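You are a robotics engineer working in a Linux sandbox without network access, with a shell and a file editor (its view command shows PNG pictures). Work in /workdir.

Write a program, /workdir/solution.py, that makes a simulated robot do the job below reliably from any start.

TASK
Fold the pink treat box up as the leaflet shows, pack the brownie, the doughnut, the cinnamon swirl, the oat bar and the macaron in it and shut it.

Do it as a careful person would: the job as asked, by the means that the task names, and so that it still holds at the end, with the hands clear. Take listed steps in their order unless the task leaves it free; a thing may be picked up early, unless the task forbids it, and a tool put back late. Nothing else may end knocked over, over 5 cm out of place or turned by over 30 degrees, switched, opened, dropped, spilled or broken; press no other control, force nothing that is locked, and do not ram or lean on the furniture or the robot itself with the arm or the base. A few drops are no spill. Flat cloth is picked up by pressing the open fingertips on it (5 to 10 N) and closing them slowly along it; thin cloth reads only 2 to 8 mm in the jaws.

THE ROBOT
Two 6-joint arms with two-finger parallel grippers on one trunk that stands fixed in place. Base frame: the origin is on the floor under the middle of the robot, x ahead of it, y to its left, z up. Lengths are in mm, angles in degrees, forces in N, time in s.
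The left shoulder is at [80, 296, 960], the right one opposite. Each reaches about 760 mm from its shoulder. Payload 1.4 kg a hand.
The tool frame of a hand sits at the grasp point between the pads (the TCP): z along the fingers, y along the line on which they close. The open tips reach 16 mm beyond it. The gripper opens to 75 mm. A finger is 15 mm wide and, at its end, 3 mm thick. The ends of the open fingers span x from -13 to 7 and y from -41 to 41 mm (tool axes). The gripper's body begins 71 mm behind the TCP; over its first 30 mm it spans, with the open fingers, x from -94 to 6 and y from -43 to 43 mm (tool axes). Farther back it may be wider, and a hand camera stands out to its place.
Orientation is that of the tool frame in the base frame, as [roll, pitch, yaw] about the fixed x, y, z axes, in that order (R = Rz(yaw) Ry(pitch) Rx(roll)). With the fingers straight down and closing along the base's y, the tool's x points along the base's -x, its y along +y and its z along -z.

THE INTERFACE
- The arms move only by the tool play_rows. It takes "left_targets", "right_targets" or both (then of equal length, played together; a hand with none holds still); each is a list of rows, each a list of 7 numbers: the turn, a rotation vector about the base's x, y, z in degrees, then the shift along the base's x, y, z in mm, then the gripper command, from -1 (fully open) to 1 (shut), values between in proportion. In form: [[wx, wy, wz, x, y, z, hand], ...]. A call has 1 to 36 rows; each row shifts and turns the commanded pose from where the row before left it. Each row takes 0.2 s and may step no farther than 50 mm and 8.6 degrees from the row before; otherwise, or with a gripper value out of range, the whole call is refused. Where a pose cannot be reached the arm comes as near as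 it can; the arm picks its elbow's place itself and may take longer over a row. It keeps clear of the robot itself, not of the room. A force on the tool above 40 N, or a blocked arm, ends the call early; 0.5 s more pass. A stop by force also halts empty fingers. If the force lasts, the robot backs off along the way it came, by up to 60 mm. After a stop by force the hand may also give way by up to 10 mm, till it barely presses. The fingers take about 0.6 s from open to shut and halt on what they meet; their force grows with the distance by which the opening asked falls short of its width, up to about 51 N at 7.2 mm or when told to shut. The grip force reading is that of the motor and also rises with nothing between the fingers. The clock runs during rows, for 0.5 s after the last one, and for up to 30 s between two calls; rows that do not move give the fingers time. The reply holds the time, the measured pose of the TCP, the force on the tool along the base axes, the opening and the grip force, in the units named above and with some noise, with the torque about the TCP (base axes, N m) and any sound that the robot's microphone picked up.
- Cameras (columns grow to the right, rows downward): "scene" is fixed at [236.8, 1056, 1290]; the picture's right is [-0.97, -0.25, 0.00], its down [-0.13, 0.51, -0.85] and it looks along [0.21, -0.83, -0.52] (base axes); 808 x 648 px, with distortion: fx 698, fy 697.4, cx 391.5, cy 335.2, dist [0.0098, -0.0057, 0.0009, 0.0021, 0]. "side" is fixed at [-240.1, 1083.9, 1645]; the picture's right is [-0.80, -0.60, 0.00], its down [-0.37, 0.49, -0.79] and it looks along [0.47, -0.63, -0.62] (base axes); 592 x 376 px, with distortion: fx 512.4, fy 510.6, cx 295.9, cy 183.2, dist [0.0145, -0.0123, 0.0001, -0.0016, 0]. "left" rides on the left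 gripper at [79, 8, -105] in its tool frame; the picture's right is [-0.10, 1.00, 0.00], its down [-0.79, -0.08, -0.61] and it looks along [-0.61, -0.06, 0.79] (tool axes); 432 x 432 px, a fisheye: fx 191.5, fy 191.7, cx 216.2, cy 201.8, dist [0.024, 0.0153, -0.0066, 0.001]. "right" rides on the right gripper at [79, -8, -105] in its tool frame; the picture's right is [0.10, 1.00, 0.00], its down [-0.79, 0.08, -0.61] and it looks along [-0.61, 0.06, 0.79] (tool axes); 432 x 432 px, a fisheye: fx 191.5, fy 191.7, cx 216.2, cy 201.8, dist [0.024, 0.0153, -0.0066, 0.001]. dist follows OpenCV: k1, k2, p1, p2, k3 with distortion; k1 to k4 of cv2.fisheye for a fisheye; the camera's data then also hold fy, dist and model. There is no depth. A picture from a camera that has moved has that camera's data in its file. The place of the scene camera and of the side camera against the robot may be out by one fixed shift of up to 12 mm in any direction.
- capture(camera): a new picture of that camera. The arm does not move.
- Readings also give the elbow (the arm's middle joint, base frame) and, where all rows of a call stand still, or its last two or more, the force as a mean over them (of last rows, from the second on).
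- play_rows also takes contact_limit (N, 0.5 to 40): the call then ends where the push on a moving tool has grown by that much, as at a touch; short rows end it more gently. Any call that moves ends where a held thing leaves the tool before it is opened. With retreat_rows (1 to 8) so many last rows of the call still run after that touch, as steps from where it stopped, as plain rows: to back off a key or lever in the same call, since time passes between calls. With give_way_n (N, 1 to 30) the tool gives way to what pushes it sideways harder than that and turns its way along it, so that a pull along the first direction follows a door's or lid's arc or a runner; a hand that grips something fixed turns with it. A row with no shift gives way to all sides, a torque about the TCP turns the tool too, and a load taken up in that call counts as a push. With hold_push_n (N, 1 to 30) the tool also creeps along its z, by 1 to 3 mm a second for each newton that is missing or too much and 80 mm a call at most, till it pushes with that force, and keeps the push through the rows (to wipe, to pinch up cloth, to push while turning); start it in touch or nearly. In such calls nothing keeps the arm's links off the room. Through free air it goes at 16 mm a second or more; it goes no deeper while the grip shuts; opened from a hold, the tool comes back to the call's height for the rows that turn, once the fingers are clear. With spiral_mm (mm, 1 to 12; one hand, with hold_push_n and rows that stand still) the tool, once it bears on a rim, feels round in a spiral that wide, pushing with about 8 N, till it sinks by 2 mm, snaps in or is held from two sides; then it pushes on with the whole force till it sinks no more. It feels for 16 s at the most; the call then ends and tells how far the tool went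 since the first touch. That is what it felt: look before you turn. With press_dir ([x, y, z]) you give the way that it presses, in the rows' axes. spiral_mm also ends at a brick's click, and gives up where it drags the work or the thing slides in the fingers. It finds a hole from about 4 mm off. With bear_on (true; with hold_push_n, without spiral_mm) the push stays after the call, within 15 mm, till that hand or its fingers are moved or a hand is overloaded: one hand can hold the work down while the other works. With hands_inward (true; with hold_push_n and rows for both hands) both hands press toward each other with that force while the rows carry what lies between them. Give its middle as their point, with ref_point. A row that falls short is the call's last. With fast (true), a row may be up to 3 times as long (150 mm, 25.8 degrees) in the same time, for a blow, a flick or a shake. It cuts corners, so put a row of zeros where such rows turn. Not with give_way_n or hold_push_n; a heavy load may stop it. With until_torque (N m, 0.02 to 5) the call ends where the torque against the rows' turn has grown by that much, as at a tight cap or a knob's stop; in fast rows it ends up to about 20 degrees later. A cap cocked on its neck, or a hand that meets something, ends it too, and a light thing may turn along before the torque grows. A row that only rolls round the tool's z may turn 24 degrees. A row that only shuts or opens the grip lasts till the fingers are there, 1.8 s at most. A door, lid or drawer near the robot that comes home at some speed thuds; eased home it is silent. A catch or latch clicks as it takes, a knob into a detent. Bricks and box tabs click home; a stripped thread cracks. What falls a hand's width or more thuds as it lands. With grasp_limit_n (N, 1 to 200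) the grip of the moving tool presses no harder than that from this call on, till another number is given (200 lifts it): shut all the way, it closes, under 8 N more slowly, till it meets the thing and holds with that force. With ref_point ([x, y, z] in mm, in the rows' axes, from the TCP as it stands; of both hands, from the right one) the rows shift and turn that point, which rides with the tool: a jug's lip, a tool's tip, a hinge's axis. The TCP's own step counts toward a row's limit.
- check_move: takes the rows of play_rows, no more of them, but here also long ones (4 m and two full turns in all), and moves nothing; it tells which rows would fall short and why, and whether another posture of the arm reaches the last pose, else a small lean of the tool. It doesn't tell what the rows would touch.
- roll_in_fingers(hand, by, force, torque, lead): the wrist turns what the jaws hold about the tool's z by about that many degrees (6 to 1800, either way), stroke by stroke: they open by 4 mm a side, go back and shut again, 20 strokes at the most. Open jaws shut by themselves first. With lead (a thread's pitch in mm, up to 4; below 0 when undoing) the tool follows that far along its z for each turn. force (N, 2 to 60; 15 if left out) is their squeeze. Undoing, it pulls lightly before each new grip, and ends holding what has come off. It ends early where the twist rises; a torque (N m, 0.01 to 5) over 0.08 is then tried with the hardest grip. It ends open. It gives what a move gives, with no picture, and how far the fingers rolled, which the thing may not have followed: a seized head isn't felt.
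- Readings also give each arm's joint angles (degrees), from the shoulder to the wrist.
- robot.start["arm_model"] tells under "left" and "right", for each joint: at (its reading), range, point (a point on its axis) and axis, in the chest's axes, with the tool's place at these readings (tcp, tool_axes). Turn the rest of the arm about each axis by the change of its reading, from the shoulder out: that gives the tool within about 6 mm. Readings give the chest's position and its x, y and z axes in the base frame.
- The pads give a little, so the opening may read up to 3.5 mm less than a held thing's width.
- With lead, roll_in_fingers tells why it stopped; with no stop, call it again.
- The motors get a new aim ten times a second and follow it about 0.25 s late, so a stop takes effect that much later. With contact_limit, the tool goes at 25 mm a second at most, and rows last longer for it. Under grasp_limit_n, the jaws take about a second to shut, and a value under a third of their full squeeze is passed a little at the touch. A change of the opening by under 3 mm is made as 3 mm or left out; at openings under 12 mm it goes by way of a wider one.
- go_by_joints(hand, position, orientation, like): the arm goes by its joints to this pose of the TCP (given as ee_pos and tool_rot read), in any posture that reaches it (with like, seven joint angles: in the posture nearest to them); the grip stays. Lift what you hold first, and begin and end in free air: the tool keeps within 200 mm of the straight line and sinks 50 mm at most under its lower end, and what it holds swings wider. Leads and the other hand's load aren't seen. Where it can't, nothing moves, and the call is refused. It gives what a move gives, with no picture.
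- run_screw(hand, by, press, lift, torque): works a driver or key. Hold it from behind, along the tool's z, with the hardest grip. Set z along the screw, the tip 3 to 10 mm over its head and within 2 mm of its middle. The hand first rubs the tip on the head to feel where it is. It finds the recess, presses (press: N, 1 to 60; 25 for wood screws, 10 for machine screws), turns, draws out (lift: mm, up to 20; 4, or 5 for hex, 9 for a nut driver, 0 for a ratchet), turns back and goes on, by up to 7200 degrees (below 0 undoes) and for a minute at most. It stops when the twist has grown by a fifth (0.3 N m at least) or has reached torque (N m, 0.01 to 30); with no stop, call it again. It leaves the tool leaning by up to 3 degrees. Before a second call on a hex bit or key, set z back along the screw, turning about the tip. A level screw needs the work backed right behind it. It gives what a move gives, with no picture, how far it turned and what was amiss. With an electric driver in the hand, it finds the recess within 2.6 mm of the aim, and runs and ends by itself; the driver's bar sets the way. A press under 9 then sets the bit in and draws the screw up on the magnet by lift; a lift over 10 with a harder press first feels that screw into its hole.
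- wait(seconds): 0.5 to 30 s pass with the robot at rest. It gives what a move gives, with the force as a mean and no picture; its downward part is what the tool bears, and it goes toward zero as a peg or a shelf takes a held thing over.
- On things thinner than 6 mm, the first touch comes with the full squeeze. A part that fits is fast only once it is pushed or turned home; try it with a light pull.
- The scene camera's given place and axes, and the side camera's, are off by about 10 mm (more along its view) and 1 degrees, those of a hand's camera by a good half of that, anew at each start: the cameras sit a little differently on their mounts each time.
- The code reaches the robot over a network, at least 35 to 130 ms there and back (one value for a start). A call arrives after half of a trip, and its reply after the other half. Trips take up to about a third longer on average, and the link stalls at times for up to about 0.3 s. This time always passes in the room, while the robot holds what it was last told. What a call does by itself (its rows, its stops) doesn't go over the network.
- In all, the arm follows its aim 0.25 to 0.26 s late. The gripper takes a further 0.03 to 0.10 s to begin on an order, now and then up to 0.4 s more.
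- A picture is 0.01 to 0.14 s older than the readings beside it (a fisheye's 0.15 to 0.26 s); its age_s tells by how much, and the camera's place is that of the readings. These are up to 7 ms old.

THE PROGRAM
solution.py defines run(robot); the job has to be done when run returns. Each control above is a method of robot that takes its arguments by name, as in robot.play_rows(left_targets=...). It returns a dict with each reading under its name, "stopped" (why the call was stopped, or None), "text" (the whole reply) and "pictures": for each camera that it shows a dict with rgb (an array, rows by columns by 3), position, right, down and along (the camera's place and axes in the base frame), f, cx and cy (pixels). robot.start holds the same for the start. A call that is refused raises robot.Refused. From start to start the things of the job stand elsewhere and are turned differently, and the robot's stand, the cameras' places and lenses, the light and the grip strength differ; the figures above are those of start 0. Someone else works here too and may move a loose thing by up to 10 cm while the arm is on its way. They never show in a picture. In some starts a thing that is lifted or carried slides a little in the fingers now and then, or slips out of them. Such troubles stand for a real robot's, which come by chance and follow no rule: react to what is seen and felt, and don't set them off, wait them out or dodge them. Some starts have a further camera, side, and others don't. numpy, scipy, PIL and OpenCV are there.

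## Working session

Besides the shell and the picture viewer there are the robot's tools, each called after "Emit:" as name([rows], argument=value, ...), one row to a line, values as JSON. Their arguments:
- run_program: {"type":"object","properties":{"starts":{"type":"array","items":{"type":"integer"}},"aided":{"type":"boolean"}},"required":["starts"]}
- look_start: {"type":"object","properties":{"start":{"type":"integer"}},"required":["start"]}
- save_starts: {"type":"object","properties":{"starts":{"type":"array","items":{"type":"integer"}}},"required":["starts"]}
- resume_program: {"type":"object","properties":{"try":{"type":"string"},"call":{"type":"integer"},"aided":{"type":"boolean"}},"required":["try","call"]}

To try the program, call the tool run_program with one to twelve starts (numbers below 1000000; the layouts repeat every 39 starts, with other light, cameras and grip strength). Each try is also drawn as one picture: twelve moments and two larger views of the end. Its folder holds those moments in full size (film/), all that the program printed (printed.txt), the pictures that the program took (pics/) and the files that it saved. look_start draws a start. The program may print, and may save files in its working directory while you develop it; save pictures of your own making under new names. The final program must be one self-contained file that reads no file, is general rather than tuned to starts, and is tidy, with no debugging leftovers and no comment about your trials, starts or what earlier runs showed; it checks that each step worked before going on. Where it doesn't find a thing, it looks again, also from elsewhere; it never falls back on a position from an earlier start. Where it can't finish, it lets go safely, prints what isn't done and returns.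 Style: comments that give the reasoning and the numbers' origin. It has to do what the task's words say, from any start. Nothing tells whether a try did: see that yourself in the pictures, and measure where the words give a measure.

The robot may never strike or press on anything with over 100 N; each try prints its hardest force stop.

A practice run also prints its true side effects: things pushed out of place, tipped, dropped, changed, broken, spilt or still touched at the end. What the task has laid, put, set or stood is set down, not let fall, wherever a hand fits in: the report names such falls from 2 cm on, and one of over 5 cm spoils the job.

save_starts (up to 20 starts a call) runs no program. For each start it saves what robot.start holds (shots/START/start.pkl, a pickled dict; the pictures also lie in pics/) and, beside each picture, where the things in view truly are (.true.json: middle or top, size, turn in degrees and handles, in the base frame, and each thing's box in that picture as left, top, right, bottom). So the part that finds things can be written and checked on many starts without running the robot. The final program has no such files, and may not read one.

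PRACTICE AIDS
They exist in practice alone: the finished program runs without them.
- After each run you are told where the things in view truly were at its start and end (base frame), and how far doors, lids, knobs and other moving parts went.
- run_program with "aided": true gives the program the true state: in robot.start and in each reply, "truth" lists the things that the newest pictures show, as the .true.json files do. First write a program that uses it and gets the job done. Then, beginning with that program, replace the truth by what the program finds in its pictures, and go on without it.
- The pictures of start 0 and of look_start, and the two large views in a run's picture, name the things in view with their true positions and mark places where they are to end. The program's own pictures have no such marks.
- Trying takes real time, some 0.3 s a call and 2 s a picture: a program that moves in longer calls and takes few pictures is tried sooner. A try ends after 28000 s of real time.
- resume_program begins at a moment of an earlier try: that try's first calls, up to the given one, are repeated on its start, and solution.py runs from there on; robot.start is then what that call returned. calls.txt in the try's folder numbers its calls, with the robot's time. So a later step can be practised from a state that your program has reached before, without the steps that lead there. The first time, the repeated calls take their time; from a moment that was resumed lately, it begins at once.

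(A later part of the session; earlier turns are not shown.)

```bash
cd /workdir && sed -n 1,700p solution.py
```

```text
"""Fold the pink treat box, pack the five treats in it and shut it.

The blank is modelled as rigid panels on hinges and is followed with the hand cameras, which
also calibrate the arms against it.  Creased card springs back about half way, so each flap is
folded well past its final angle.  Every step is checked by sight, feel or sound and is tried
again where it has not worked.  Units are mm, degrees, N and s throughout.
"""
import functools
import itertools
import operator
import re
from contextlib import suppress

import cv2
import numpy as np
from scipy.optimize import least_squares
from scipy.spatial.transform import Rotation


class Stopped(Exception):
    """A move ended early or a check failed; the step may begin again."""


MISHAPS = (Stopped, ValueError, IndexError, cv2.error)  # the latter from fits to useless pictures


# ------------------------------------------------------------------------------- geometry

EX, EY, EZ = np.eye(3)
TABLE = 740.0                       # height of the table top, as measured by touch


def vec(*a):
    return np.array(a, float)


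def sin(deg):
    return np.sin(np.radians(deg))


def cos(deg):
    return np.cos(np.radians(deg))


def polar(deg):
    return vec(cos(deg), sin(deg))


def bearing(v):
    return np.degrees(np.arctan2(v[1], v[0]))


def norm(v):
    return np.linalg.norm(v, axis=-1)


def turn(axis, deg=1.0):
    """Rotation matrix about a unit axis, or of a rotation vector in degrees."""
    return cv2.Rodrigues(np.radians(deg) * np.asarray(axis, float))[0]


def rotvec(R):
    return np.degrees(Rotation.from_matrix(R[:3, :3]).as_rotvec())


def pose(R=np.eye(3), p=(0, 0, 0)):
    T = np.eye(4)
    T[:3, :3], T[:3, 3] = R, p
    return T


def shift(*p):
    return pose(p=p)


def planar(x, y, yaw, z=0.0):
    return pose(turn(EZ, yaw), (x, y, z))


def twist(x):
    """The pose given by a rotation vector and a shift."""
    return pose(turn(x[:3]), x[3:6])


def inv(T):
    return pose(T[:3, :3].T, -T[:3, :3].T @ T[:3, 3])


def apply(T, p):
    return np.asarray(p, float) @ T[:3, :3].T + T[:3, 3]


def yaw_of(T):
    return bearing(T[:3, 0])


def place_of(T):
    return vec(*T[:2, 3], yaw_of(T))


def apart(a, b):
    """Distance between two poses, seen from above."""
    return norm((a - b)[:2, 3])


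def climb(score, x, steps, levels):
    """Maximise a score that has no derivative: pattern search with halving steps."""
    x, best = np.array(x, float), score(x)
    for level in range(levels):
        for _ in range(12):
            before = best
            for step in np.diag(steps) / 2 ** level:
                for trial in (x + step, x - step):
                    value = score(trial)
                    if value > best:
                        x, best = trial, value
                        break
            if best == before:
                break
    return x, best


# ------------------------------------------------------------------------------- the arms

# Link lengths, mounts and joint ranges are those of robot.start["arm_model"], reduced to a
# closed form: a slewing joint, three joints in an upright plane, a side swing and a roll.
MOUNT = {"left": vec(60, 300, 960), "right": vec(60, -300, 960)}
UPPER_ARM, FOREARM, WRIST, ELBOW_CRANK = 264.0, 252.2, 74.0, 13.76
WRIST_TO_TCP = vec(44, 0, 166.3)
JOINT_MIN, JOINT_MAX = vec(-148, -88, 2, -88, -88, -118), vec(148, 118, 175, 88, 88, 118)
# N mm per degree, from how far the joints give under known forces.
STIFFNESS = np.radians(vec(400, 380, 420, 15, 14.3, 11)) * 1000
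TIP = vec(0, 0, 16)                 # midway between the fingertips, in the tool frame
DOWN = np.diag([-1.0, 1.0, -1.0])   # fingers straight down, closing along y


def forward(side, q):
    """Tool pose at the joint angles q."""
    out, across = vec(*polar(q[0]), 0), vec(*polar(q[0] + 90), 0)

    def link(elevation):
        return cos(elevation) * out + sin(elevation) * EZ

    last = 90 - q[1] - q[2] - q[3]
    wrist = (MOUNT[side] + 20 * out + UPPER_ARM * link(90 - q[1])
             + FOREARM * link(90 + ELBOW_CRANK - q[1] - q[2]) + WRIST * link(last))
    z = cos(q[4]) * link(last) + sin(q[4]) * across
    y = cos(q[4]) * across - sin(q[4]) * link(last)
    R = np.column_stack([link(last - 90), y, z]) @ turn(EZ, q[5])
    return pose(R, wrist + R @ WRIST_TO_TCP)


def solve(side, T):
    """Joint angles for a tool pose, and how much farther the arm could stretch."""
    x, z = T[:3, 0], T[:3, 2]
    wrist = apply(T, -WRIST_TO_TCP) - MOUNT[side]
    slew = bearing(wrist)
    out, across = vec(*polar(slew), 0), vec(*polar(slew + 90), 0)
    swing = np.degrees(np.arcsin(np.clip(z @ across, -1, 1)))
    last = bearing((-z[2], z @ out)) - 90
    span = vec(wrist @ out - 20, wrist[2]) - WRIST * polar(last)
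    bend = (span @ span - UPPER_ARM ** 2 - FOREARM ** 2) / (2 * UPPER_ARM * FOREARM)
    bend = np.degrees(np.arccos(np.clip(bend, -1, 1)))
    lift = 90 - bearing(span) - bearing(vec(UPPER_ARM, 0) + FOREARM * polar(bend))
    elbow = bend + ELBOW_CRANK
    unrolled = sin(last) * out - cos(last) * EZ
    q = vec(slew, lift, elbow, 90 - last - lift - elbow, swing,
            bearing((unrolled @ x, -unrolled @ T[:3, 1])))
    return q, UPPER_ARM + FOREARM - norm(span)


def joints(side, T):
    return solve(side, T)[0]


def trunk_clearance(side, T):
    """How far the hand is from where check_move stops it: the trunk's beam and the arm's foot."""
    camera = apply(T, (79, 0, -105))
    knuckles = apply(T, [(x, y, -60) for x in (0, -85) for y in (-55, 55)])
    return min(norm(np.maximum(camera[::2] - (158, 832), 0)) - 36,
               norm((camera - MOUNT[side])[:2]) - 95,
               (knuckles[:, 0] - 178 + 0.6 * np.maximum(0, knuckles[:, 2] - 875)).min())


def loaded(side, T, force, point=TIP):
    """The pose to command so that the soft arm, held at T, pushes with that force at a point."""
    q = joints(side, T)
    here = apply(forward(side, q), point)
    levers = np.array([apply(forward(side, q + 0.01 * e), point) - here for e in np.eye(6)])
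    return forward(side, q + levers @ force / np.radians(0.01) / STIFFNESS)


def hanging(yaw=0.0, lean=0.0, toward=0.0):
    """Fingers down and turned by yaw, then swung by lean to point toward a bearing."""
    return turn(vec(*polar(toward - 90), 0), lean) @ turn(EZ, yaw) @ DOWN


def tool_at(R, p, point=TIP):
    """The pose with orientation R that has that point of the tool at p."""
    return pose(R, np.asarray(p, float) - R @ point)


def finger_thickness(height):
    """Thickness of a finger at a height over its tip, as the cameras show it."""
    return np.interp(height, [0, 26, 45, 70], [3, 7, 13, 22])


# ------------------------------------------------------------------------------ the blank

# The blank's frame has its origin on the table under the middle of the base, x toward the right
# side and y toward the lid.  The outlines are measured in pictures of the flat blank.
CARD = 3.0                          # thickness; the hinges lie half way through it


def mirrored(outline, sx=-1, sy=1):
    return [(sx * x, sy * y) for x, y in outline[::sx * sy]]


def symmetric(*half):
    return list(half) + mirrored(half)


SIDE = [(96.5, -75.7), (150, -75.7), (150, 75.7), (96.5, 75.7)]
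EAR = [(99.5, 75.7), (148.5, 75.7), (148.5, 117.5), (139, 136), (99.5, 136)]
WING = [(92, 138), (103.5, 141), (114.6, 150.5), (125.8, 166.5), (137, 189), (137, 256.5),
        (92, 272.3)]
PANELS = {  # name: parent, a point of the hinge, the bearing in which the panel leaves it, outline
    "base": (None, None, None, symmetric((96.5, -79), (96.5, 79))),
    "right side": ("base", (96.5, 0), 0, SIDE),
    "left side": ("base", (-96.5, 0), 180, mirrored(SIDE)),
    "right back ear": ("right side", (124, 75.7), 90, EAR),
    "left back ear": ("left side", (-124, 75.7), 90, mirrored(EAR)),
    "right front ear": ("right side", (124, -75.7), -90, mirrored(EAR, 1, -1)),
    "left front ear": ("left side", (-124, -75.7), -90, mirrored(EAR, -1, -1)),
    "front wall": ("base", (0, -79), -90, symmetric((98, -132.3), (98, -79))),
    "wall top": ("front wall", (0, -132.3), -90, symmetric((93, -139), (93, -132.3))),
    "inner wall": ("wall top", (0, -139), -90, symmetric(
        (36, -190.5), (38, -193), (68, -193), (70, -190.5), (90.5, -190.5), (93, -139))),
    "back wall": ("base", (0, 79), 90, symmetric((96.5, 79), (96.5, 132.2))),
    "lid": ("back wall", (0, 132.2), 90, symmetric((92, 132.2), (92, 280))),
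    "right wing": ("lid", (92, 215), 0, WING),
    "left wing": ("lid", (-92, 215), 180, mirrored(WING)),
    "flap": ("lid", (0, 280), 90, symmetric((87, 280), (75, 324))),
}
FLAT = dict.fromkeys(PANELS, 0.0)


def panel_poses(angles):
    """For each panel, the pose that takes its flat outline to its folded place."""
    poses = {"base": np.eye(4)}
    for name, (parent, point, leaves, _) in PANELS.items():
        if parent:
            R, on_hinge = turn(vec(*polar(leaves - 90), 0), angles[name]), vec(*point, CARD / 2)
            poses[name] = poses[parent] @ pose(R, on_hinge - R @ on_hinge)
    return poses


def edge_points(outline, spacing, phase):
    """Points along a counter-clockwise outline, and the outward normals there."""
    corners, points, normals = np.array(outline, float), [], []
    for a, edge in zip(corners, np.roll(corners, -1, 0) - corners):
        count = max(1, round(norm(edge) / spacing))
        points += [(*(a + edge * (i + phase) / count), 0) for i in range(count)]
        normals += [vec(edge[1], -edge[0], 0) / norm(edge)] * count
    return np.array(points), np.array(normals)


CORNERS = {name: edge_points(panel[3], 25, 0)[0] for name, panel in PANELS.items()}
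EDGES = {name: edge_points(panel[3], 4, 0.5) for name, panel in PANELS.items()}


# ------------------------------------------------------------------------------- pictures

def soft_step(x):
    return 0.5 + 0.5 * np.tanh(x / 2)


def sample(image, pixels):
    pixels = np.float32(pixels if pixels.ndim == 3 else pixels[None])
    return cv2.remap(image, pixels, None, cv2.INTER_LINEAR)


class View:
    """A picture with its camera's pose, labelled by colour."""

    def __init__(self, picture, food=False):
        self.data = picture
        u, _, vt = np.linalg.svd(np.column_stack([picture[k] for k in ("right", "down", "along")]))
        self.pose = pose(u @ vt, picture["position"])
        # Log colour ratios do not change with the light.  Taken relative to the card, which is
        # the one large thing near (0.42, 0), they lose the camera's colour cast as well.
        rgb = cv2.GaussianBlur(np.float32(picture["rgb"]), (0, 0), 0.7) + 2
        red, blue = np.log(rgb[..., 0] / rgb[..., 1]), np.log(rgb[..., 2] / rgb[..., 1])
        card = (red > 0.25) & (red < 0.65) & (np.abs(blue) < 0.18) & (rgb[..., 0] > 90)
        red0, blue0, light0 = ([np.median(a[card]) for a in (red, blue, rgb[..., 0])]
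                               if card.sum() > 200 else (0.42, 0.0, 180.0))
        self.rgb, self.red, self.blue = rgb / light0, red - red0, blue - blue0
        light = np.log(self.rgb.max(axis=2))
        self.pink = (soft_step((self.red + 0.2) / 0.04) * soft_step((0.4 - self.red) / 0.05)
                     * soft_step((self.blue + 0.2) / 0.04) * soft_step((light + 1.1) / 0.1))
        # The ground is the green table or the brown board and floor.  The robot is grey, so it
        # counts for neither: what it hides is unknown.  So does brown once food hides the box.
        green, brown = (-0.7 - self.red - self.blue) / 0.04, (-0.5 - self.blue) / 0.04
        ground = np.minimum(green, -brown) if food else np.maximum(green, brown)
        self.ground = soft_step(ground) * soft_step((light + 1.5) / 0.1)
        self.table = self.ground * (self.red < -0.47)
        # The lid is then seen before the leaflet, whose white has to outweigh its pink drawings.
        paper = (self.red < -0.25) * (self.blue > -0.3) * soft_step((light + 0.25) / 0.05)
        self.evidence = self.pink - np.maximum(self.ground, paper * food)

    def project(self, points):
        """Pixels of points in the base frame."""
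        x, y, z = np.moveaxis(apply(inv(self.pose), points), -1, 0)
        k = self.data["dist"]
        if self.data["model"] == "fisheye":
            r = np.hypot(x, y) + 1e-9
            t = np.minimum(np.arctan2(r, z), 1.9)
            scale = t * np.polyval([*k[3::-1], 1], t * t) / r
            a, b = x * scale, y * scale
        else:
            x, y = x / np.maximum(z, 1), y / np.maximum(z, 1)
            r2 = np.minimum(x * x + y * y, 2)
            scale = np.polyval([k[4], k[1], k[0], 1], r2)
            a = x * scale + 2 * k[2] * x * y + k[3] * (r2 + 2 * x * x)
            b = y * scale + 2 * k[3] * x * y + k[2] * (r2 + 2 * y * y)
        return np.stack([self.data["cx"] + self.data["f"] * a,
                         self.data["cy"] + self.data["fy"] * b], -1)

    def faces(self, box, angles):
        """For each panel, the pose of the face that it turns toward the camera."""
        for name, T in panel_poses(angles).items():
            T = box @ T
            upper = (self.pose[:3, 3] - T[:3, 3]) @ T[:3, 2] > CARD / 2
            yield name, T @ shift(0, 0, CARD) if upper else T

    def silhouette(self, box, angles):
        outlines = [apply(T, CORNERS[name]) for name, T in self.faces(box, angles)]
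        pixels = np.int32(16 * self.project(np.concatenate(outlines)))
        mask = np.zeros(self.pink.shape, np.uint8)
        for outline in np.split(pixels, np.cumsum([len(o) for o in outlines[:-1]])):
            cv2.fillPoly(mask, [outline], 1, shift=4)
        return mask

    def support(self, box, angles):
        """Pink pixels less ground pixels within the model's silhouette."""
        mask = self.silhouette(box, angles)
        return cv2.mean(self.evidence, mask)[0] * cv2.countNonZero(mask)

    def agreement(self, box, angles):
        """1 where the model covers no ground, and all of the pink patches that it touches."""
        mask, pink = self.silhouette(box, angles) > 0, self.pink > 0.5
        patches = cv2.connectedComponents(np.uint8(pink))[1]
        touched = np.isin(patches, np.unique(patches[mask & pink]))
        return (mask & pink).sum() / (touched.sum() + (self.ground[mask] > 0.5).sum() + 300)

    def find_edges(self, pixels, normals, reach):
        """Along each normal, the offset at which pink gives way to ground, and if it does so."""
        steps = np.arange(-reach - 3, reach + 6.1, 0.5)
        lines = pixels[:, None] + steps[:, None] * normals[:, None]
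        pink, ground, rgb = (sample(a, lines) for a in (self.pink, self.ground, self.rgb))
        colour = np.concatenate([0.5 * rgb, 1.5 * (rgb[..., :1] - rgb[..., 1:2])], axis=2)
        offsets = steps[6:-12]

        def beside(a, pixels_out):
            first = round(6 + 2 * pixels_out)
            return a[:, first:first + len(offsets)]

        slope = norm(beside(colour, 0.5) - beside(colour, -0.5))
< truncated lines 370-390 >
...one] + 1e-9)
            normal *= np.sign((outward * normal).sum(axis=1))[:, None]
            eye = apply(inv(T), self.pose[:3, 3])
            offset, found = self.find_edges(pixels, normal, reach)
            found &= abs(eye[2]) > 0.12 * norm(flat - eye)          # not seen edge-on
            found &= sample(mask, pixels + 2 * normal)[0] + sample(mask, pixels + 4 * normal)[0] == 0
            points[name] = flat[found]
            targets.append((pixels + offset[:, None] * normal)[found])
            normals.append(normal[found])
        return points, np.concatenate(targets), np.concatenate(normals)

    def fit_outline(self, box, angles, slack, loose, reaches):
        """Fit the box's pose and its hinges to the picture, by robust Gauss-Newton steps.

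        slack holds the expected errors of the pose (turn about the camera, shift) and loose
        those of the hinges.  Gives pose, angles and the number of edge points that agree."""
        eye, sigma = shift(*self.pose[:3, 3]), np.r_[slack, list(loose.values())]

        def state(x):
            bent = {name: angles[name] + d for name, d in zip(loose, x[6:])}
            return eye @ twist(x) @ inv(eye) @ box, {**angles, **bent}

        def misses(x):
            placed = np.concatenate([apply(T, points[n]) for n, T in self.faces(*state(x))])
            return ((self.project(placed) - targets) * normals).sum(axis=1)

        x = np.zeros(len(sigma))
        for reach in reaches:
            points, targets, normals = self.match_outline(*state(x), reach)
            miss = misses(x)
            J = np.column_stack([(misses(x + 0.01 * e) - miss) / 0.01 for e in np.eye(len(x))])
            for i in range(5):
                scale = max(0.7, reach / (2 + i))
                weight = (scale + miss ** 2 / scale) ** -2
                step = -np.linalg.solve(J.T * weight @ J + np.diag(sigma ** -2),
                                        J.T @ (weight * miss) + x / sigma ** 2)
                x, miss = x + step, miss + J @ step
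        return *state(x), int((np.abs(miss) < 1.5).sum())

    def track(self, box, angles, ranges):
        """Find the box, standing on the table, near where it was."""
        box, angles, _ = fit_area([self], box, angles, ranges, trust=12)
        loose = {name: 4 if name in ranges else 1 for name in PANELS
                 if name in ranges or angles[name]}
        return self.fit_outline(box, angles, (0.3, 0.3, 3, 10, 10, 1.5), loose, (6, 4, 3))


def fit_area(views, box, angles, ranges, trust=0):
    """Slide the box, and bend hinges within their ranges, until it covers the most pink."""
    def state(x):
        bent = {name: np.clip(a, *ranges[name]) for name, a in zip(ranges, x[3:])}
        return box @ planar(*x[:3]), {**angles, **bent}

    def score(x):
        # A small cost keeps what the pictures do not show at its expected value.  Hinges that are
        # trusted cost more pixels per degree, for the leaflet's pink drawings not to mislead.
        cost = 2 * np.abs(x - start).sum() + trust * np.abs(x - start)[3:].clip(0, 25).sum()
        return sum(view.support(*state(x)) for view in views) - cost

    start = np.r_[0.0, 0, 0, [angles[name] for name in ranges]]
    steps = np.r_[16, 16, 5, [8] * len(ranges)]
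    x, _ = climb(score, start, steps, 2)
    for i, (low, high) in enumerate(ranges.values(), 3):
        x = max([np.r_[x[:i], a, x[i + 1:]] for a in np.arange(low, high, 6)] + [x], key=score)
    x, best = climb(score, x, steps / 2, 3)
    return *state(x), best


def top_view(view, image, height, cell):
    """An image resampled on a level grid over the work area; rows are y, columns x."""
    x, y = np.meshgrid(np.arange(-100, 1000, cell), np.arange(-600, 900, cell))
    return sample(image, view.project(np.stack([x, y, np.full(x.shape, height)], -1))), x, y


def match(views, images, height, cell, outlines, yaws):
    """Where a level shape covers the most of the views' images: (x, y, yaw), and that sum."""
    grids = [top_view(view, image, height, cell) for view, image in zip(views, images)]
    total, (_, x, y) = sum(grid[0] for grid in grids), grids[0]
    half, found = int(norm(np.concatenate(outlines)).max() / cell) + 1, []
    for yaw in yaws:
        shape = np.zeros((2 * half + 1, 2 * half + 1), np.float32)
        for outline in outlines:
            cells = apply(planar(0, 0, yaw), outline)[:, :2] / cell + half
            cv2.fillPoly(shape, [np.int32(cells.round())], 1)
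        cover = cv2.filter2D(total, -1, shape, borderType=cv2.BORDER_CONSTANT)
        i = cover.argmax()
        found.append((vec(x.flat[i], y.flat[i], yaw), cover.flat[i] * cell ** 2))
    return max(found, key=lambda fit: fit[1])


def find_blank(views):
    """Pose of the flat blank: where its shape, at any turn, covers most pink and least ground."""
    place, cover = match(views, [view.evidence for view in views], TABLE + CARD, 6,
                         list(CORNERS.values()), range(-180, 180, 5))
    # The blank covers 0.125 square metres; ask for a third of that.
    return fit_area(views, planar(*place, TABLE), FLAT, {})[0] if cover > 40000 else None

# ---------------------------------------------------------------------------- calibration

class Calibration:
    """How an arm truly differs from its readings."""

    # Expected errors: six joint offsets, shift of the arm's foot, turn and shift of its camera.
    SIGMA = vec(1.5, 1, 1, 3, 3, 3, 8, 8, 8, 0.5, 0.5, 0.5, 5, 5, 5)

    def __init__(self, side, x=np.zeros(15)):
        self.side, self.offsets, self.foot, self.camera_error = side, x[:6], x[6:9], x[9:15]

    def true(self, read):
        return shift(*self.foot) @ forward(self.side, joints(self.side, read) + self.offsets)

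    def read(self, true):
        """The inverse of true, kept just inside what the joints can do."""
        q = joints(self.side, shift(*-self.foot) @ true) - self.offsets
        lowest = np.r_[JOINT_MIN[:2], ELBOW_CRANK + 3, JOINT_MIN[3:]]
        return forward(self.side, np.clip(q, lowest + 0.7, JOINT_MAX - 0.7))

    def camera(self, read_tool, read_camera):
        """The true pose of the hand camera."""
        return (self.true(read_tool) @ shift(*self.camera_error[3:]) @ inv(read_tool)
                @ read_camera @ pose(turn(self.camera_error[:3])))


OPEN_TIPS = np.array([(4.5, -39.5, 16), (4.5, 39.5, 16)])    # their corners that the camera sees


def find_fingertips(views, tool):
    """Pixels of the two open fingertips: the ends of what is dark in the mean of many views."""
    light = np.mean([view.rgb.max(axis=2) for view in views], axis=0)
    rows, columns = np.indices(light.shape)
    tips = []
    for u, v in views[0].project(apply(tool, OPEN_TIPS)):
        window = (abs(columns - u) < 22) & (abs(rows - v - 8) < 30)
        dark, bright = np.percentile(light[window], [5, 60])
        _, labels, stats, _ = cv2.connectedComponentsWithStats(
            np.uint8(window & (light < (dark + bright) / 2)))
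        finger = labels == 1 + stats[1:, cv2.CC_STAT_AREA].argmax()
        top = rows[finger].min()
        tips.append((columns[finger & (rows < top + 3)].mean(), top - 0.5))
    return np.array(tips)


def calibrate(side, shots, box, angles, box_sigma):
    """Calibration and the blank's pose from (view, read tool pose) pairs of the blank.

    Each outline gives the camera's pose against the blank; the fingertips tie the camera to the
    tool.  The second round starts from the first one's result, so it may search more narrowly."""
    views, tools = zip(*shots)
    cameras, tips = [view.pose for view in views], find_fingertips(views, tools[0])
    sigma, bent = np.r_[Calibration.SIGMA, box_sigma], {n: 4 for n in angles if angles[n]}

    def place(x):
        calibration = Calibration(side, x)
        for view, tool, camera in zip(views, tools, cameras):
            view.pose = calibration.camera(tool, camera)
        return calibration, box @ planar(*x[15:])

    def misses(x):
        calibration, blank = place(x)
        errors = [inv(views[i].pose) @ blank @ seen for i, seen in sightings]
        pixels = views[0].project(apply(calibration.true(tools[0]), OPEN_TIPS))
        return np.r_[np.ravel([(rotvec(e) / 0.3, e[:3, 3]) for e in errors]),
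                     (pixels - tips).ravel() / 0.7, x / sigma]

    x = np.zeros(len(sigma))
    for slack, reaches in ((4, (20, 14, 9, 5, 3)), (2, (8, 5, 3, 3))):
        blank, sightings = place(x)[1], []
        for i, view in enumerate(views):
            near = fit_area([view], blank, angles, {})[0]
            seen, _, count = view.fit_outline(near, angles, slack * vec(1, 1, 1, 5, 5, 5), bent,
                                              reaches)
            if count > 80:
                sightings.append((i, inv(seen) @ view.pose))
        if len(sightings) < 5:
            raise Stopped(f"the {side} camera does not show the blank well enough")
        x = least_squares(misses, x, loss="cauchy", f_scale=2 * slack - 2).x
    if np.median(np.abs(misses(x)[:6 * len(sightings)])) > 1.5:
        raise Stopped(f"the {side} camera's views of the blank disagree")
    return place(x)


# ------------------------------------------------------------------------- moving the arms

OPEN = 75.0                         # widest opening of the jaws


class Link:
    """The robot, with its newest readings and the sounds heard so far."""

    def __init__(self, robot):
        self.robot, self.readings, self.sounds = robot, robot.start, ""
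        self.food = False                           # whether treats may lie in or over the box
        self.lose_commands()

    def read(self, side):
        turned = Rotation.from_euler("xyz", self.readings[side + "_tool_rot"], degrees=True)
        return pose(turned.as_matrix(), self.readings[side + "_ee_pos"])

    def lose_commands(self):
        """After a stop both arms are commanded to where they are, give or take some millimetres."""
        self.commands, self.adrift = {side: self.read(side) for side in MOUNT}, set(MOUNT)

    def call(self, control, **arguments):
        try:
            reply = getattr(self.robot, control)(**arguments)
        except self.robot.Refused as refusal:
            raise Stopped(str(refusal)) from refusal
        if "left_ee_pos" in reply:
            self.readings = reply
        self.sounds += str(reply.get("heard", ""))
        return reply

    def capture(self, camera):
        return View(self.call("capture", camera=camera)["pictures"][camera], self.food)

    def wait(self, seconds):
        self.call("wait", seconds=seconds)


class Arm:
    """One arm, moved in true poses by way of its calibration."""

    def __init__(self, link, side):
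        self.link, self.side, self.calibration = link, side, Calibration(side)
        self.target, self.opening = self.now, self.gap

    def reading(self, name):
        return self.link.readings[f"{self.side}_{name}"]

    @property
    def read(self):
        return self.link.read(self.side)

    @property
    def now(self):
        return self.calibration.true(self.read)

    @property
    def gap(self):
        return self.reading("finger_gap")

    @property
    def pressing(self):
        """How hard the hand presses down."""
        return self.reading("ft_force")[2]

    def margin(self, T):
        """Positive where the arm can take a pose: the degrees left, with 2 mm counting as one."""
        q, stretch = solve(self.side, shift(*-self.calibration.foot) @ T)
        q = q - self.calibration.offsets
        return min(*(q - JOINT_MIN), *(JOINT_MAX - q), stretch / 2,
                   trunk_clearance(self.side, forward(self.side, q)) / 2)

    def trim(self, asked, wanted):
        """The next push to ask for: near the trunk the arm is up to twice as stiff as reckoned."""
        return np.clip(asked + np.clip(0.6 * (wanted - self.pressing), -8, 9), -6, wanted + 7)

    def view(self):
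        self.link.wait(0.5)                         # a picture is older than the readings beside it
        view = self.link.capture(self.side)
        view.pose = self.calibration.camera(self.read, view.pose)
        return view

    def rows_to(self, target, opening, pace, twirl):
        """The rows that take the commanded pose to a true pose.

        Near full stretch the elbow has to turn much faster, and would set the hand swinging."""
        def remaining():
            return np.r_[rotvec(goal @ inv(command)), (goal - command)[:3, 3]]

        self.target, self.opening = target, opening
        command, goal = self.link.commands[self.side], self.calibration.read(target)
        elbow = abs(joints(self.side, goal)[2] - joints(self.side, command)[2])
        count = max(1, norm(remaining()[:3]) / twirl, max(norm(remaining()[3:]), 3 * elbow) / pace)
        for left in range(int(np.ceil(count)), 0, -1):
            row = np.round(remaining() / left, 1)           # as the robot rounds them
            command[:] = pose(turn(row[:3]) @ command[:3, :3], command[:3, 3] + row[3:])
            yield np.r_[row, np.clip(1 - 2 * opening / OPEN, -1, 1)].tolist()

    def follow(self, way, pace=25.0, twirl=7.0, squeeze=None):
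        """Go through (pose, opening) pairs, by at most pace mm and twirl degrees a row."""
        legs, rows = zip(*[(leg, row) for leg, stop in enumerate(way)
                           for row in self.rows_to(*stop, pace, twirl)])
        limit, gap = {"grasp_limit_n": squeeze} if squeeze else {}, self.gap
        for i in range(0, len(rows), 36):
            reply = self.link.call("play_rows", **{self.side + "_targets": list(rows[i:i + 36])},
                                   **limit)
            why = reply["stopped"] or next((reply[k] for k in reply if "out of reach" in k), None)
            if why:
                self.link.lose_commands()
                # What only yields or slides in the jaws counts as lost too.  The opening tells
                # whether it is: at once for a treat, and in check_grip for card.
                eased = re.search(r"row (\d+).*held thing left", why)
                if not eased or self.link.food and abs(self.gap - gap) > 2:
                    raise Stopped(f"{self.side} arm: {why}")
                return self.follow(way[legs[:i + int(eased[1])][-1]:], pace, twirl)

    def move(self, target, opening=None, rows=1, **options):
        """Go to a pose, and stay there for the rest of the rows."""
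        self.follow([(target, self.opening if opening is None else opening)] * rows, **options)

    def check_grip(self, what, least, most):
        """Wait until the jaws have come to rest, and see that they hold something that thick."""
        for _ in range(6):
            before = self.gap
            self.move(self.target)
            if abs(self.gap - before) < 0.4:
                break
        if not least < self.gap < most:
            raise Stopped(f"the {what} is not between the fingers")

    def above(self, T, height):
```

```bash
cd /workdir && ls runs | tail -8; tail -15 solution.py; cat tools/build.py
```

```text
118_start226
118_start227
118_start228
118_start229
119_start211
120_start211
121_start211
122_start211
                return True
            except MISHAPS as why:
                print(f"{what}: {why}")
                self.clear_hands()
        return False


def run(robot):
    job = Job(robot)
    steps = job.steps()
    for i, step in enumerate(steps):
        if not job.attempt(*step):
            print("Not done:", ", ".join(what for what, *_ in steps[i:]))
            return
    print("The box is folded, packed and shut.")
"""build.py [final | LAST [RESUME-prefix]]"""
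import glob,sys
s=''.join(open(f).read() for f in sorted(glob.glob('/workdir/src/*.py'))); a=sys.argv[1:]
if a!=['final']: s+=open('/workdir/dev/hook.py').read()+f"LAST={a[0] if a else 99}; RESUME={(a[1] if a[1:] else '')!r}\n"
open('/workdir/solution.py','w').write(s); compile(s,'solution.py','exec'); print(s.count('\n'),'lines; longest',max(map(len,s.split('# ====')[0].split('\n'))))
```

Emit:
run_program(starts=[230,231,232,233,234,235,236,237,238,239,240,241])

```text
start 230: the program ran to its end; ended at 1268 s after 732 calls; force stops 0; side effects: none; picture: runs/123_start230/film.png
truly, at the start (base frame, mm): pink treat box middle [408.0, 330.0, 741.0], turned 10.0 degrees; brownie middle [450.0, -68.0, 766.0], turned 105.0 degrees; pink treat box inside top [408.0, 331.0, 743.0], turned 10.0 degrees; doughnut middle [367.0, -85.0, 763.0], turned 101.0 degrees; cinnamon swirl middle [283.0, -101.0, 763.0], turned 141.0 degrees; oat bar middle [407.0, 29.0, 763.0], turned -172.0 degrees; macaron middle [289.0, 5.0, 764.0], turned 101.0 degrees; pink treat box left side middle [287.0, 308.0, 741.0], turned to 0.0 degrees (shut 90.0, open 0.0); pink treat box left front ear middle [305.0, 205.0, 741.0], turned to -0.0 degrees (shut 90.0, open 0.0); pink treat box front wall middle [427.0, 225.0, 741.0], turned to -0.0 degrees (shut 90.0, open 0.0); pink treat box wall top middle [432.0, 196.0, 741.0], turned to -0.0 degrees (shut 90.0, open 0.0); pink treat box left back ear middle [269.0, 412.0, 741.0], turned to 0.0 degrees (shut 90.0, open 0.0); pink treat box inner wall middle [437.0, 167.0, 741.0], turned to -0.0 degrees (shut 90.0, open 0.0); pink treat box back wall middle [390.0, 434.0, 741.0], turned to -0.0 degrees (shut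 90.0, open 0.0); pink treat box right side middle [530.0, 351.0, 741.0], turned to 0.0 degrees (shut 90.0, open 0.0); pink treat box right front ear middle [548.0, 248.0, 741.0], turned to -0.0 degrees (shut 90.0, open 0.0)
truly, at the end (base frame, mm): pink treat box middle [382.0, 166.0, 741.0], turned -1.0 degrees; brownie middle [338.0, 151.0, 757.0], turned 178.0 degrees; pink treat box inside top [382.0, 167.0, 743.0], turned -1.0 degrees; doughnut middle [329.0, 208.0, 754.0], turned 117.0 degrees; cinnamon swirl middle [433.0, 204.0, 754.0], turned 81.0 degrees; oat bar middle [418.0, 143.0, 754.0], turned 179.0 degrees; macaron middle [382.0, 213.0, 755.0], turned -33.0 degrees; pink treat box left back ear middle [315.0, 243.0, 768.0], turned to 89.5 degrees (shut 90.0, open 0.0); pink treat box back wall middle [383.0, 246.0, 768.0], turned to 87.7 degrees (shut 90.0, open 0.0); pink treat box right back ear middle [450.0, 240.0, 768.0], turned to 89.5 degrees (shut 90.0, open 0.0); pink treat box lid middle [382.0, 173.0, 793.0], turned to 93.6 degrees (shut 90.0, open 0.0); pink treat box left lid wing middle [292.0, 171.0, 772.0], turned to 96.8 degrees (shut 90.0, open 0.0); pink treat box left side middle [285.0, 167.0, 768.0], turned to 89.5 degrees (shut 90.0, open 0.0); pink treat box right lid wing middle [470.0, 168.0, 773.0], turned to 99.6 degrees (shut 90.0, open 0.0); pink treat box right side middle [478.0, 164.0, 768.0], turned to 89.5 degrees (shut 90.0, open 0.0); pink treat box wall top middle [380.0, 90.0, 795.0], turned to 88.3 degrees (shut 90.0, open 0.0)
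truly, parts that move: pink treat box left side turns from 90 (shut) to 0 (open) degrees: 0 at the start, 0 to 134.3 on the way, 89.5 at the end; pink treat box left front ear turns from 90 (shut) to 0 (open) degrees: -0 at the start, -0.1 to 154.6 on the way, 89.6 at the end; pink treat box front wall turns from 90 (shut) to 0 (open) degrees: -0 at the start, -0.1 to 90.8 on the way, 89.5 at the end; pink treat box wall top turns from 90 (shut) to 0 (open) degrees: -0 at the start, -0.1 to 93.1 on the way, 88.3 at the end; pink treat box left back ear turns from 90 (shut) to 0 (open) degrees: 0 at the start, -0.3 to 153.4 on the way, 89.5 at the end; pink treat box inner wall turns from 90 (shut) to 0 (open) degrees: -0 at the start, -0.1 to 125.2 on the way, 90.9 at the end; pink treat box back wall turns from 90 (shut) to 0 (open) degrees: -0 at the start, -0.3 to 90.5 on the way, 87.7 at the end; pink treat box right side turns from 90 (shut) to 0 (open) degrees: 0 at the start, 0 to 135.4 on the way, 89.5 at the end
The box is folded, packed and shut.

start 231: the program ran to its end; ended at 1318 s after 792 calls; force stops 0; side effects: none; picture: runs/123_start231/film.png
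truly, at the start (base frame, mm): pink treat box middle [472.0, 172.0, 741.0], turned 12.0 degrees; brownie middle [406.0, -130.0, 766.0], turned -83.0 degrees; pink treat box inside top [471.0, 174.0, 743.0], turned 12.0 degrees; doughnut middle [491.0, -125.0, 763.0], turned -87.0 degrees; cinnamon swirl middle [576.0, -121.0, 763.0], turned -47.0 degrees; oat bar middle [435.0, -231.0, 763.0], turned 0.0 degrees; macaron middle [554.0, -225.0, 764.0], turned -87.0 degrees; pink treat box left side middle [351.0, 146.0, 741.0], turned to 0.0 degrees (shut 90.0, open 0.0); pink treat box left front ear middle [374.0, 43.0, 741.0], turned to -0.0 degrees (shut 90.0, open 0.0); pink treat box left back ear middle [329.0, 249.0, 741.0], turned to 0.0 degrees (shut 90.0, open 0.0); pink treat box front wall middle [494.0, 69.0, 741.0], turned to -0.0 degrees (shut 90.0, open 0.0); pink treat box wall top middle [500.0, 39.0, 741.0], turned to -0.0 degrees (shut 90.0, open 0.0); pink treat box inner wall middle [507.0, 11.0, 741.0], turned to -0.0 degrees (shut 90.0, open 0.0); pink treat box back wall middle [449.0, 275.0, 741.0], turned to -0.0 degrees (shut 90.0, open 0.0); pink treat box left lid wing middle [318.0, 353.0, 741.0], turned to 0.0 degrees (shut 90.0, open 0.0); pink treat box right side middle [592.0, 198.0, 741.0], turned to 0.0 degrees (shut 90.0, open 0.0)
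truly, at the end (base frame, mm): pink treat box middle [404.0, 67.0, 741.0], turned -2.0 degrees; brownie middle [358.0, 50.0, 757.0], turned -2.0 degrees; pink treat box inside top [405.0, 69.0, 743.0], turned -2.0 degrees; doughnut middle [357.0, 110.0, 754.0], turned -87.0 degrees; cinnamon swirl middle [464.0, 106.0, 754.0], turned -48.0 degrees; oat bar middle [442.0, 44.0, 754.0], turned -3.0 degrees; macaron middle [406.0, 115.0, 755.0], turned -14.0 degrees; pink treat box left back ear middle [340.0, 146.0, 768.0], turned to 89.5 degrees (shut 90.0, open 0.0); pink treat box back wall middle [408.0, 147.0, 768.0], turned to 88.6 degrees (shut 90.0, open 0.0); serving board middle [492.0, -180.0, 746.0], turned -87.0 degrees; pink treat box right back ear middle [475.0, 140.0, 768.0], turned to 89.5 degrees (shut 90.0, open 0.0); pink treat box lid middle [405.0, 74.0, 793.0], turned to 92.7 degrees (shut 90.0, open 0.0); pink treat box left lid wing middle [314.0, 75.0, 772.0], turned to 94.6 degrees (shut 90.0, open 0.0); pink treat box left side middle [308.0, 71.0, 768.0], turned to 89.4 degrees (shut 90.0, open 0.0); pink treat box wall top middle [401.0, -9.0, 795.0], turned to 87.9 degrees (shut 90.0, open 0.0); pink treat box left front ear middle [334.0, -6.0, 768.0], turned to 89.6 degrees (shut 90.0, open 0.0)
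truly, parts that move: pink treat box left side turns from 90 (shut) to 0 (open) degrees: 0 at the start, 0 to 134.5 on the way, 89.4 at the end; pink treat box left front ear turns from 90 (shut) to 0 (open) degrees: -0 at the start, -0.3 to 150.6 on the way, 89.6 at the end; pink treat box left back ear turns from 90 (shut) to 0 (open) degrees: 0 at the start, -0.4 to 154.1 on the way, 89.5 at the end; pink treat box front wall turns from 90 (shut) to 0 (open) degrees: -0 at the start, -0.1 to 90.8 on the way, 89.5 at the end; pink treat box wall top turns from 90 (shut) to 0 (open) degrees: -0 at the start, -0.1 to 93.5 on the way, 87.9 at the end; pink treat box inner wall turns from 90 (shut) to 0 (open) degrees: -0 at the start, -0 to 125.4 on the way, 91.3 at the end; pink treat box back wall turns from 90 (shut) to 0 (open) degrees: -0 at the start, -0.6 to 90.5 on the way, 88.6 at the end; pink treat box left lid wing turns from 90 (shut) to 0 (open) degrees: 0 at the start, 0 to 159.9 on the way, 94.6 at the end
The box is folded, packed and shut.

start 232: the program ran to its end; ended at 1239 s after 732 calls; force stops 0; side effects: none; picture: runs/123_start232/film.png
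truly, at the start (base frame, mm): pink treat box middle [347.0, 326.0, 741.0], turned -4.0 degrees; brownie middle [295.0, -6.0, 766.0], turned -74.0 degrees; pink treat box inside top [347.0, 328.0, 743.0], turned -4.0 degrees; doughnut middle [377.0, 12.0, 763.0], turned -78.0 degrees; cinnamon swirl middle [461.0, 30.0, 763.0], turned -38.0 degrees; oat bar middle [339.0, -102.0, 763.0], turned 9.0 degrees; macaron middle [456.0, -76.0, 764.0], turned -78.0 degrees; pink treat box front wall middle [340.0, 221.0, 741.0], turned to -0.0 degrees (shut 90.0, open 0.0); pink treat box wall top middle [338.0, 191.0, 741.0], turned to -0.0 degrees (shut 90.0, open 0.0); pink treat box left front ear middle [217.0, 230.0, 741.0], turned to -0.0 degrees (shut 90.0, open 0.0); pink treat box left side middle [224.0, 335.0, 741.0], turned to 0.0 degrees (shut 90.0, open 0.0); pink treat box inner wall middle [336.0, 161.0, 741.0], turned to -0.0 degrees (shut 90.0, open 0.0); pink treat box right front ear middle [463.0, 213.0, 741.0], turned to -0.0 degrees (shut 90.0, open 0.0); pink treat box back wall middle [355.0, 432.0, 741.0], turned to -0.0 degrees (shut 90.0, open 0.0); pink treat box right side middle [470.0, 317.0, 741.0], turned to 0.0 degrees (shut 90.0, open 0.0); pink treat box left back ear middle [232.0, 440.0, 741.0], turned to 0.0 degrees (shut 90.0, open 0.0)
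truly, at the end (base frame, mm): pink treat box middle [382.0, 160.0, 741.0], turned 0.0 degrees; brownie middle [339.0, 141.0, 757.0], turned -89.0 degrees; pink treat box inside top [382.0, 162.0, 743.0], turned 0.0 degrees; doughnut middle [334.0, 201.0, 754.0], turned -61.0 degrees; cinnamon swirl middle [436.0, 200.0, 754.0], turned 55.0 degrees; oat bar middle [415.0, 142.0, 754.0], turned 1.0 degrees; macaron middle [381.0, 196.0, 755.0], turned -1.0 degrees; pink treat box left back ear middle [314.0, 235.0, 768.0], turned to 89.5 degrees (shut 90.0, open 0.0); pink treat box back wall middle [381.0, 240.0, 768.0], turned to 87.7 degrees (shut 90.0, open 0.0); pink treat box right back ear middle [449.0, 236.0, 768.0], turned to 89.5 degrees (shut 90.0, open 0.0); pink treat box lid middle [382.0, 167.0, 794.0], turned to 92.8 degrees (shut 90.0, open 0.0); pink treat box left lid wing middle [293.0, 163.0, 774.0], turned to 98.6 degrees (shut 90.0, open 0.0); pink treat box left side middle [285.0, 159.0, 768.0], turned to 89.4 degrees (shut 90.0, open 0.0); pink treat box right lid wing middle [471.0, 164.0, 774.0], turned to 99.3 degrees (shut 90.0, open 0.0); pink treat box right side middle [479.0, 161.0, 768.0], turned to 89.4 degrees (shut 90.0, open 0.0); pink treat box wall top middle [383.0, 84.0, 795.0], turned to 88.0 degrees (shut 90.0, open 0.0)
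truly, parts that move: pink treat box front wall turns from 90 (shut) to 0 (open) degrees: -0 at the start, -0.1 to 90.7 on the way, 89.5 at the end; pink treat box wall top turns from 90 (shut) to 0 (open) degrees: -0 at the start, -0.1 to 91.8 on the way, 88 at the end; pink treat box left front ear turns from 90 (shut) to 0 (open) degrees: -0 at the start, -0.4 to 151.1 on the way, 89.6 at the end; pink treat box left side turns from 90 (shut) to 0 (open) degrees: 0 at the start, 0 to 134.5 on the way, 89.4 at the end; pink treat box inner wall turns from 90 (shut) to 0 (open) degrees: -0 at the start, -0 to 125.4 on the way, 91.3 at the end; pink treat box right front ear turns from 90 (shut) to 0 (open) degrees: -0 at the start, -0.9 to 153.6 on the way, 89.6 at the end; pink treat box back wall turns from 90 (shut) to 0 (open) degrees: -0 at the start, -0.4 to 90.5 on the way, 87.7 at the end; pink treat box right side turns from 90 (shut) to 0 (open) degrees: 0 at the start, 0 to 134.8 on the way, 89.4 at the end
The box is folded, packed and shut.

start 233: the program ran to its end; ended at 1316 s after 756 calls; force stops 0; side effects: none; picture: runs/123_start233/film.png
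truly, at the start (base frame, mm): pink treat box middle [504.0, 83.0, 741.0], turned 2.0 degrees; brownie middle [360.0, -181.0, 766.0], turned -97.0 degrees; pink treat box inside top [504.0, 85.0, 743.0], turned 2.0 degrees; doughnut middle [443.0, -197.0, 763.0], turned -101.0 degrees; cinnamon swirl middle [527.0, -214.0, 763.0], turned -61.0 degrees; oat bar middle [363.0, -287.0, 763.0], turned -14.0 degrees; macaron middle [481.0, -310.0, 764.0], turned -101.0 degrees; serving board middle [431.0, -251.0, 746.0], turned -101.0 degrees; pink treat box left side middle [381.0, 78.0, 741.0], turned to 0.0 degrees (shut 90.0, open 0.0); pink treat box left front ear middle [386.0, -27.0, 741.0], turned to -0.0 degrees (shut 90.0, open 0.0); pink treat box left back ear middle [378.0, 183.0, 741.0], turned to 0.0 degrees (shut 90.0, open 0.0); pink treat box inner wall middle [511.0, -82.0, 741.0], turned to -0.0 degrees (shut 90.0, open 0.0); pink treat box front wall middle [508.0, -23.0, 741.0], turned to -0.0 degrees (shut 90.0, open 0.0); pink treat box wall top middle [510.0, -53.0, 741.0], turned to -0.0 degrees (shut 90.0, open 0.0); pink treat box left lid wing middle [384.0, 288.0, 741.0], turned to 0.0 degrees (shut 90.0, open 0.0); pink treat box back wall middle [500.0, 189.0, 741.0], turned to -0.0 degrees (shut 90.0, open 0.0)
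truly, at the end (base frame, mm): pink treat box middle [383.0, 85.0, 741.0], turned -1.0 degrees; brownie middle [337.0, 68.0, 757.0], turned 0.0 degrees; pink treat box inside top [383.0, 87.0, 743.0], turned -1.0 degrees; doughnut middle [333.0, 128.0, 754.0], turned -99.0 degrees; cinnamon swirl middle [440.0, 125.0, 754.0], turned -61.0 degrees; oat bar middle [422.0, 64.0, 754.0], turned -2.0 degrees; macaron middle [382.0, 134.0, 755.0], turned -27.0 degrees; serving board middle [431.0, -251.0, 746.0], turned -101.0 degrees; pink treat box left back ear middle [317.0, 162.0, 768.0], turned to 89.5 degrees (shut 90.0, open 0.0); pink treat box back wall middle [384.0, 165.0, 768.0], turned to 87.7 degrees (shut 90.0, open 0.0); pink treat box right back ear middle [451.0, 160.0, 768.0], turned to 89.5 degrees (shut 90.0, open 0.0); pink treat box lid middle [383.0, 92.0, 792.0], turned to 93.8 degrees (shut 90.0, open 0.0); pink treat box left lid wing middle [294.0, 90.0, 772.0], turned to 98.1 degrees (shut 90.0, open 0.0); pink treat box left side middle [286.0, 86.0, 768.0], turned to 89.5 degrees (shut 90.0, open 0.0); red t-shirt middle [523.0, 740.0, 742.0], its own corners (two of the hem, then the upper outer ends) [[289.0, 577.0, 742.0], [294.0, 910.0, 742.0], [642.0, 990.0, 743.0], [634.0, 485.0, 743.0]], the middle of its top edge [726.0, 736.0, 742.0], 100% lying open; pink treat box right lid wing middle [472.0, 88.0, 772.0], turned to 97.9 degrees (shut 90.0, open 0.0)
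truly, parts that move: pink treat box left side turns from 90 (shut) to 0 (open) degrees: 0 at the start, 0 to 134.5 on the way, 89.5 at the end; pink treat box left front ear turns from 90 (shut) to 0 (open) degrees: -0 at the start, -0.4 to 154.4 on the way, 89.6 at the end; pink treat box left back ear turns from 90 (shut) to 0 (open) degrees: 0 at the start, -0.5 to 154.1 on the way, 89.5 at the end; pink treat box inner wall turns from 90 (shut) to 0 (open) degrees: -0 at the start, -0 to 124.5 on the way, 91.1 at the end; pink treat box front wall turns from 90 (shut) to 0 (open) degrees: -0 at the start, -0.1 to 91 on the way, 89.5 at the end; pink treat box wall top turns from 90 (shut) to 0 (open) degrees: -0 at the start, -0.1 to 89.6 on the way, 88.1 at the end; pink treat box left lid wing turns from 90 (shut) to 0 (open) degrees: 0 at the start, 0 to 165.6 on the way, 98.1 at the end; pink treat box back wall turns from 90 (shut) to 0 (open) degrees: -0 at the start, -0.8 to 90.5 on the way, 87.7 at the end
The box is folded, packed and shut.

start 234: the program ran to its end; ended at 1258 s after 754 calls; force stops 0; side effects: none; picture: runs/123_start234/film.png
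truly, at the start (base frame, mm): pink treat box middle [440.0, 357.0, 741.0], turned -30.0 degrees; brownie middle [532.0, -56.0, 766.0], turned 117.0 degrees; pink treat box inside top [441.0, 358.0, 743.0], turned -30.0 degrees; doughnut middle [455.0, -89.0, 763.0], turned 113.0 degrees; cinnamon swirl middle [376.0, -123.0, 763.0], turned 153.0 degrees; oat bar middle [471.0, 29.0, 763.0], turned -160.0 degrees; macaron middle [361.0, -17.0, 764.0], turned 113.0 degrees; pink treat box front wall middle [387.0, 265.0, 741.0], turned to -0.0 degrees (shut 90.0, open 0.0); pink treat box wall top middle [372.0, 239.0, 741.0], turned to -0.0 degrees (shut 90.0, open 0.0); pink treat box left front ear middle [281.0, 327.0, 741.0], turned to -0.0 degrees (shut 90.0, open 0.0); pink treat box inner wall middle [358.0, 214.0, 741.0], turned to -0.0 degrees (shut 90.0, open 0.0); pink treat box left side middle [333.0, 418.0, 741.0], turned to 0.0 degrees (shut 90.0, open 0.0); pink treat box right front ear middle [494.0, 205.0, 741.0], turned to -0.0 degrees (shut 90.0, open 0.0); pink treat box right side middle [547.0, 296.0, 741.0], turned to 0.0 degrees (shut 90.0, open 0.0); pink treat box back wall middle [492.0, 449.0, 741.0], turned to -0.0 degrees (shut 90.0, open 0.0); pink treat box left back ear middle [385.0, 509.0, 741.0], turned to 0.0 degrees (shut 90.0, open 0.0)
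truly, at the end (base frame, mm): pink treat box middle [388.0, 177.0, 741.0], turned 0.0 degrees; brownie middle [343.0, 159.0, 757.0], turned -180.0 degrees; pink treat box inside top [388.0, 178.0, 743.0], turned 0.0 degrees; doughnut middle [336.0, 219.0, 754.0], turned 130.0 degrees; cinnamon swirl middle [435.0, 211.0, 754.0], turned -177.0 degrees; oat bar middle [424.0, 155.0, 754.0], turned 179.0 degrees; macaron middle [388.0, 223.0, 755.0], turned 22.0 degrees; pink treat box left back ear middle [321.0, 253.0, 768.0], turned to 89.5 degrees (shut 90.0, open 0.0); pink treat box back wall middle [388.0, 257.0, 768.0], turned to 87.7 degrees (shut 90.0, open 0.0); pink treat box right back ear middle [456.0, 252.0, 768.0], turned to 89.5 degrees (shut 90.0, open 0.0); pink treat box lid middle [388.0, 184.0, 793.0], turned to 93.2 degrees (shut 90.0, open 0.0); pink treat box left lid wing middle [298.0, 181.0, 773.0], turned to 95.1 degrees (shut 90.0, open 0.0); pink treat box left side middle [291.0, 177.0, 768.0], turned to 89.4 degrees (shut 90.0, open 0.0); pink treat box right lid wing middle [477.0, 180.0, 773.0], turned to 98.9 degrees (shut 90.0, open 0.0); pink treat box right side middle [484.0, 176.0, 768.0], turned to 90.0 degrees (shut 90.0, open 0.0); pink treat box wall top middle [387.0, 101.0, 795.0], turned to 87.6 degrees (shut 90.0, open 0.0)
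truly, parts that move: pink treat box front wall turns from 90 (shut) to 0 (open) degrees: -0 at the start, -0.1 to 90.8 on the way, 89.5 at the end; pink treat box wall top turns from 90 (shut) to 0 (open) degrees: -0 at the start, -0.2 to 90.5 on the way, 87.6 at the end; pink treat box left front ear turns from 90 (shut) to 0 (open) degrees: -0 at the start, -0.2 to 155 on the way, 89.6 at the end; pink treat box inner wall turns from 90 (shut) to 0 (open) degrees: -0 at the start, -0 to 125.2 on the way, 91.7 at the end; pink treat box left side turns from 90 (shut) to 0 (open) degrees: 0 at the start, 0 to 134.3 on the way, 89.4 at the end; pink treat box right front ear turns from 90 (shut) to 0 (open) degrees: -0 at the start, -1.4 to 153.7 on the way, 89.6 at the end; pink treat box right side turns from 90 (shut) to 0 (open) degrees: 0 at the start, 0 to 135.4 on the way, 90 at the end; pink treat box back wall turns from 90 (shut) to 0 (open) degrees: -0 at the start, -0.6 to 90.5 on the way, 87.7 at the end
fold the lid's left wing: the box is out of reach
The box is folded, packed and shut.

start 235: the program ran to its end; ended at 1322 s after 806 calls; force stops 2, the hardest at 40 N; side effects: none; picture: runs/123_start235/film.png
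truly, at the start (base frame, mm): pink treat box middle [395.0, 230.0, 741.0], turned -2.0 degrees; brownie middle [275.0, -77.0, 766.0], turned -86.0 degrees; pink treat box inside top [395.0, 232.0, 743.0], turned -2.0 degrees; doughnut middle [359.0, -76.0, 763.0], turned -90.0 degrees; cinnamon swirl middle [445.0, -76.0, 763.0], turned -50.0 degrees; oat bar middle [299.0, -180.0, 763.0], turned -3.0 degrees; macaron middle [419.0, -179.0, 764.0], turned -90.0 degrees; pink treat box left front ear middle [268.0, 130.0, 741.0], turned to -0.0 degrees (shut 90.0, open 0.0); pink treat box front wall middle [391.0, 124.0, 741.0], turned to -0.0 degrees (shut 90.0, open 0.0); pink treat box wall top middle [390.0, 95.0, 741.0], turned to -0.0 degrees (shut 90.0, open 0.0); pink treat box inner wall middle [389.0, 65.0, 741.0], turned to -0.0 degrees (shut 90.0, open 0.0); serving board middle [358.0, -132.0, 746.0], turned -90.0 degrees; pink treat box left side middle [272.0, 235.0, 741.0], turned to 0.0 degrees (shut 90.0, open 0.0); pink treat box right front ear middle [514.0, 120.0, 741.0], turned to -0.0 degrees (shut 90.0, open 0.0); pink treat box left back ear middle [277.0, 340.0, 741.0], turned to 0.0 degrees (shut 90.0, open 0.0); pink treat box right side middle [518.0, 225.0, 741.0], turned to 0.0 degrees (shut 90.0, open 0.0)
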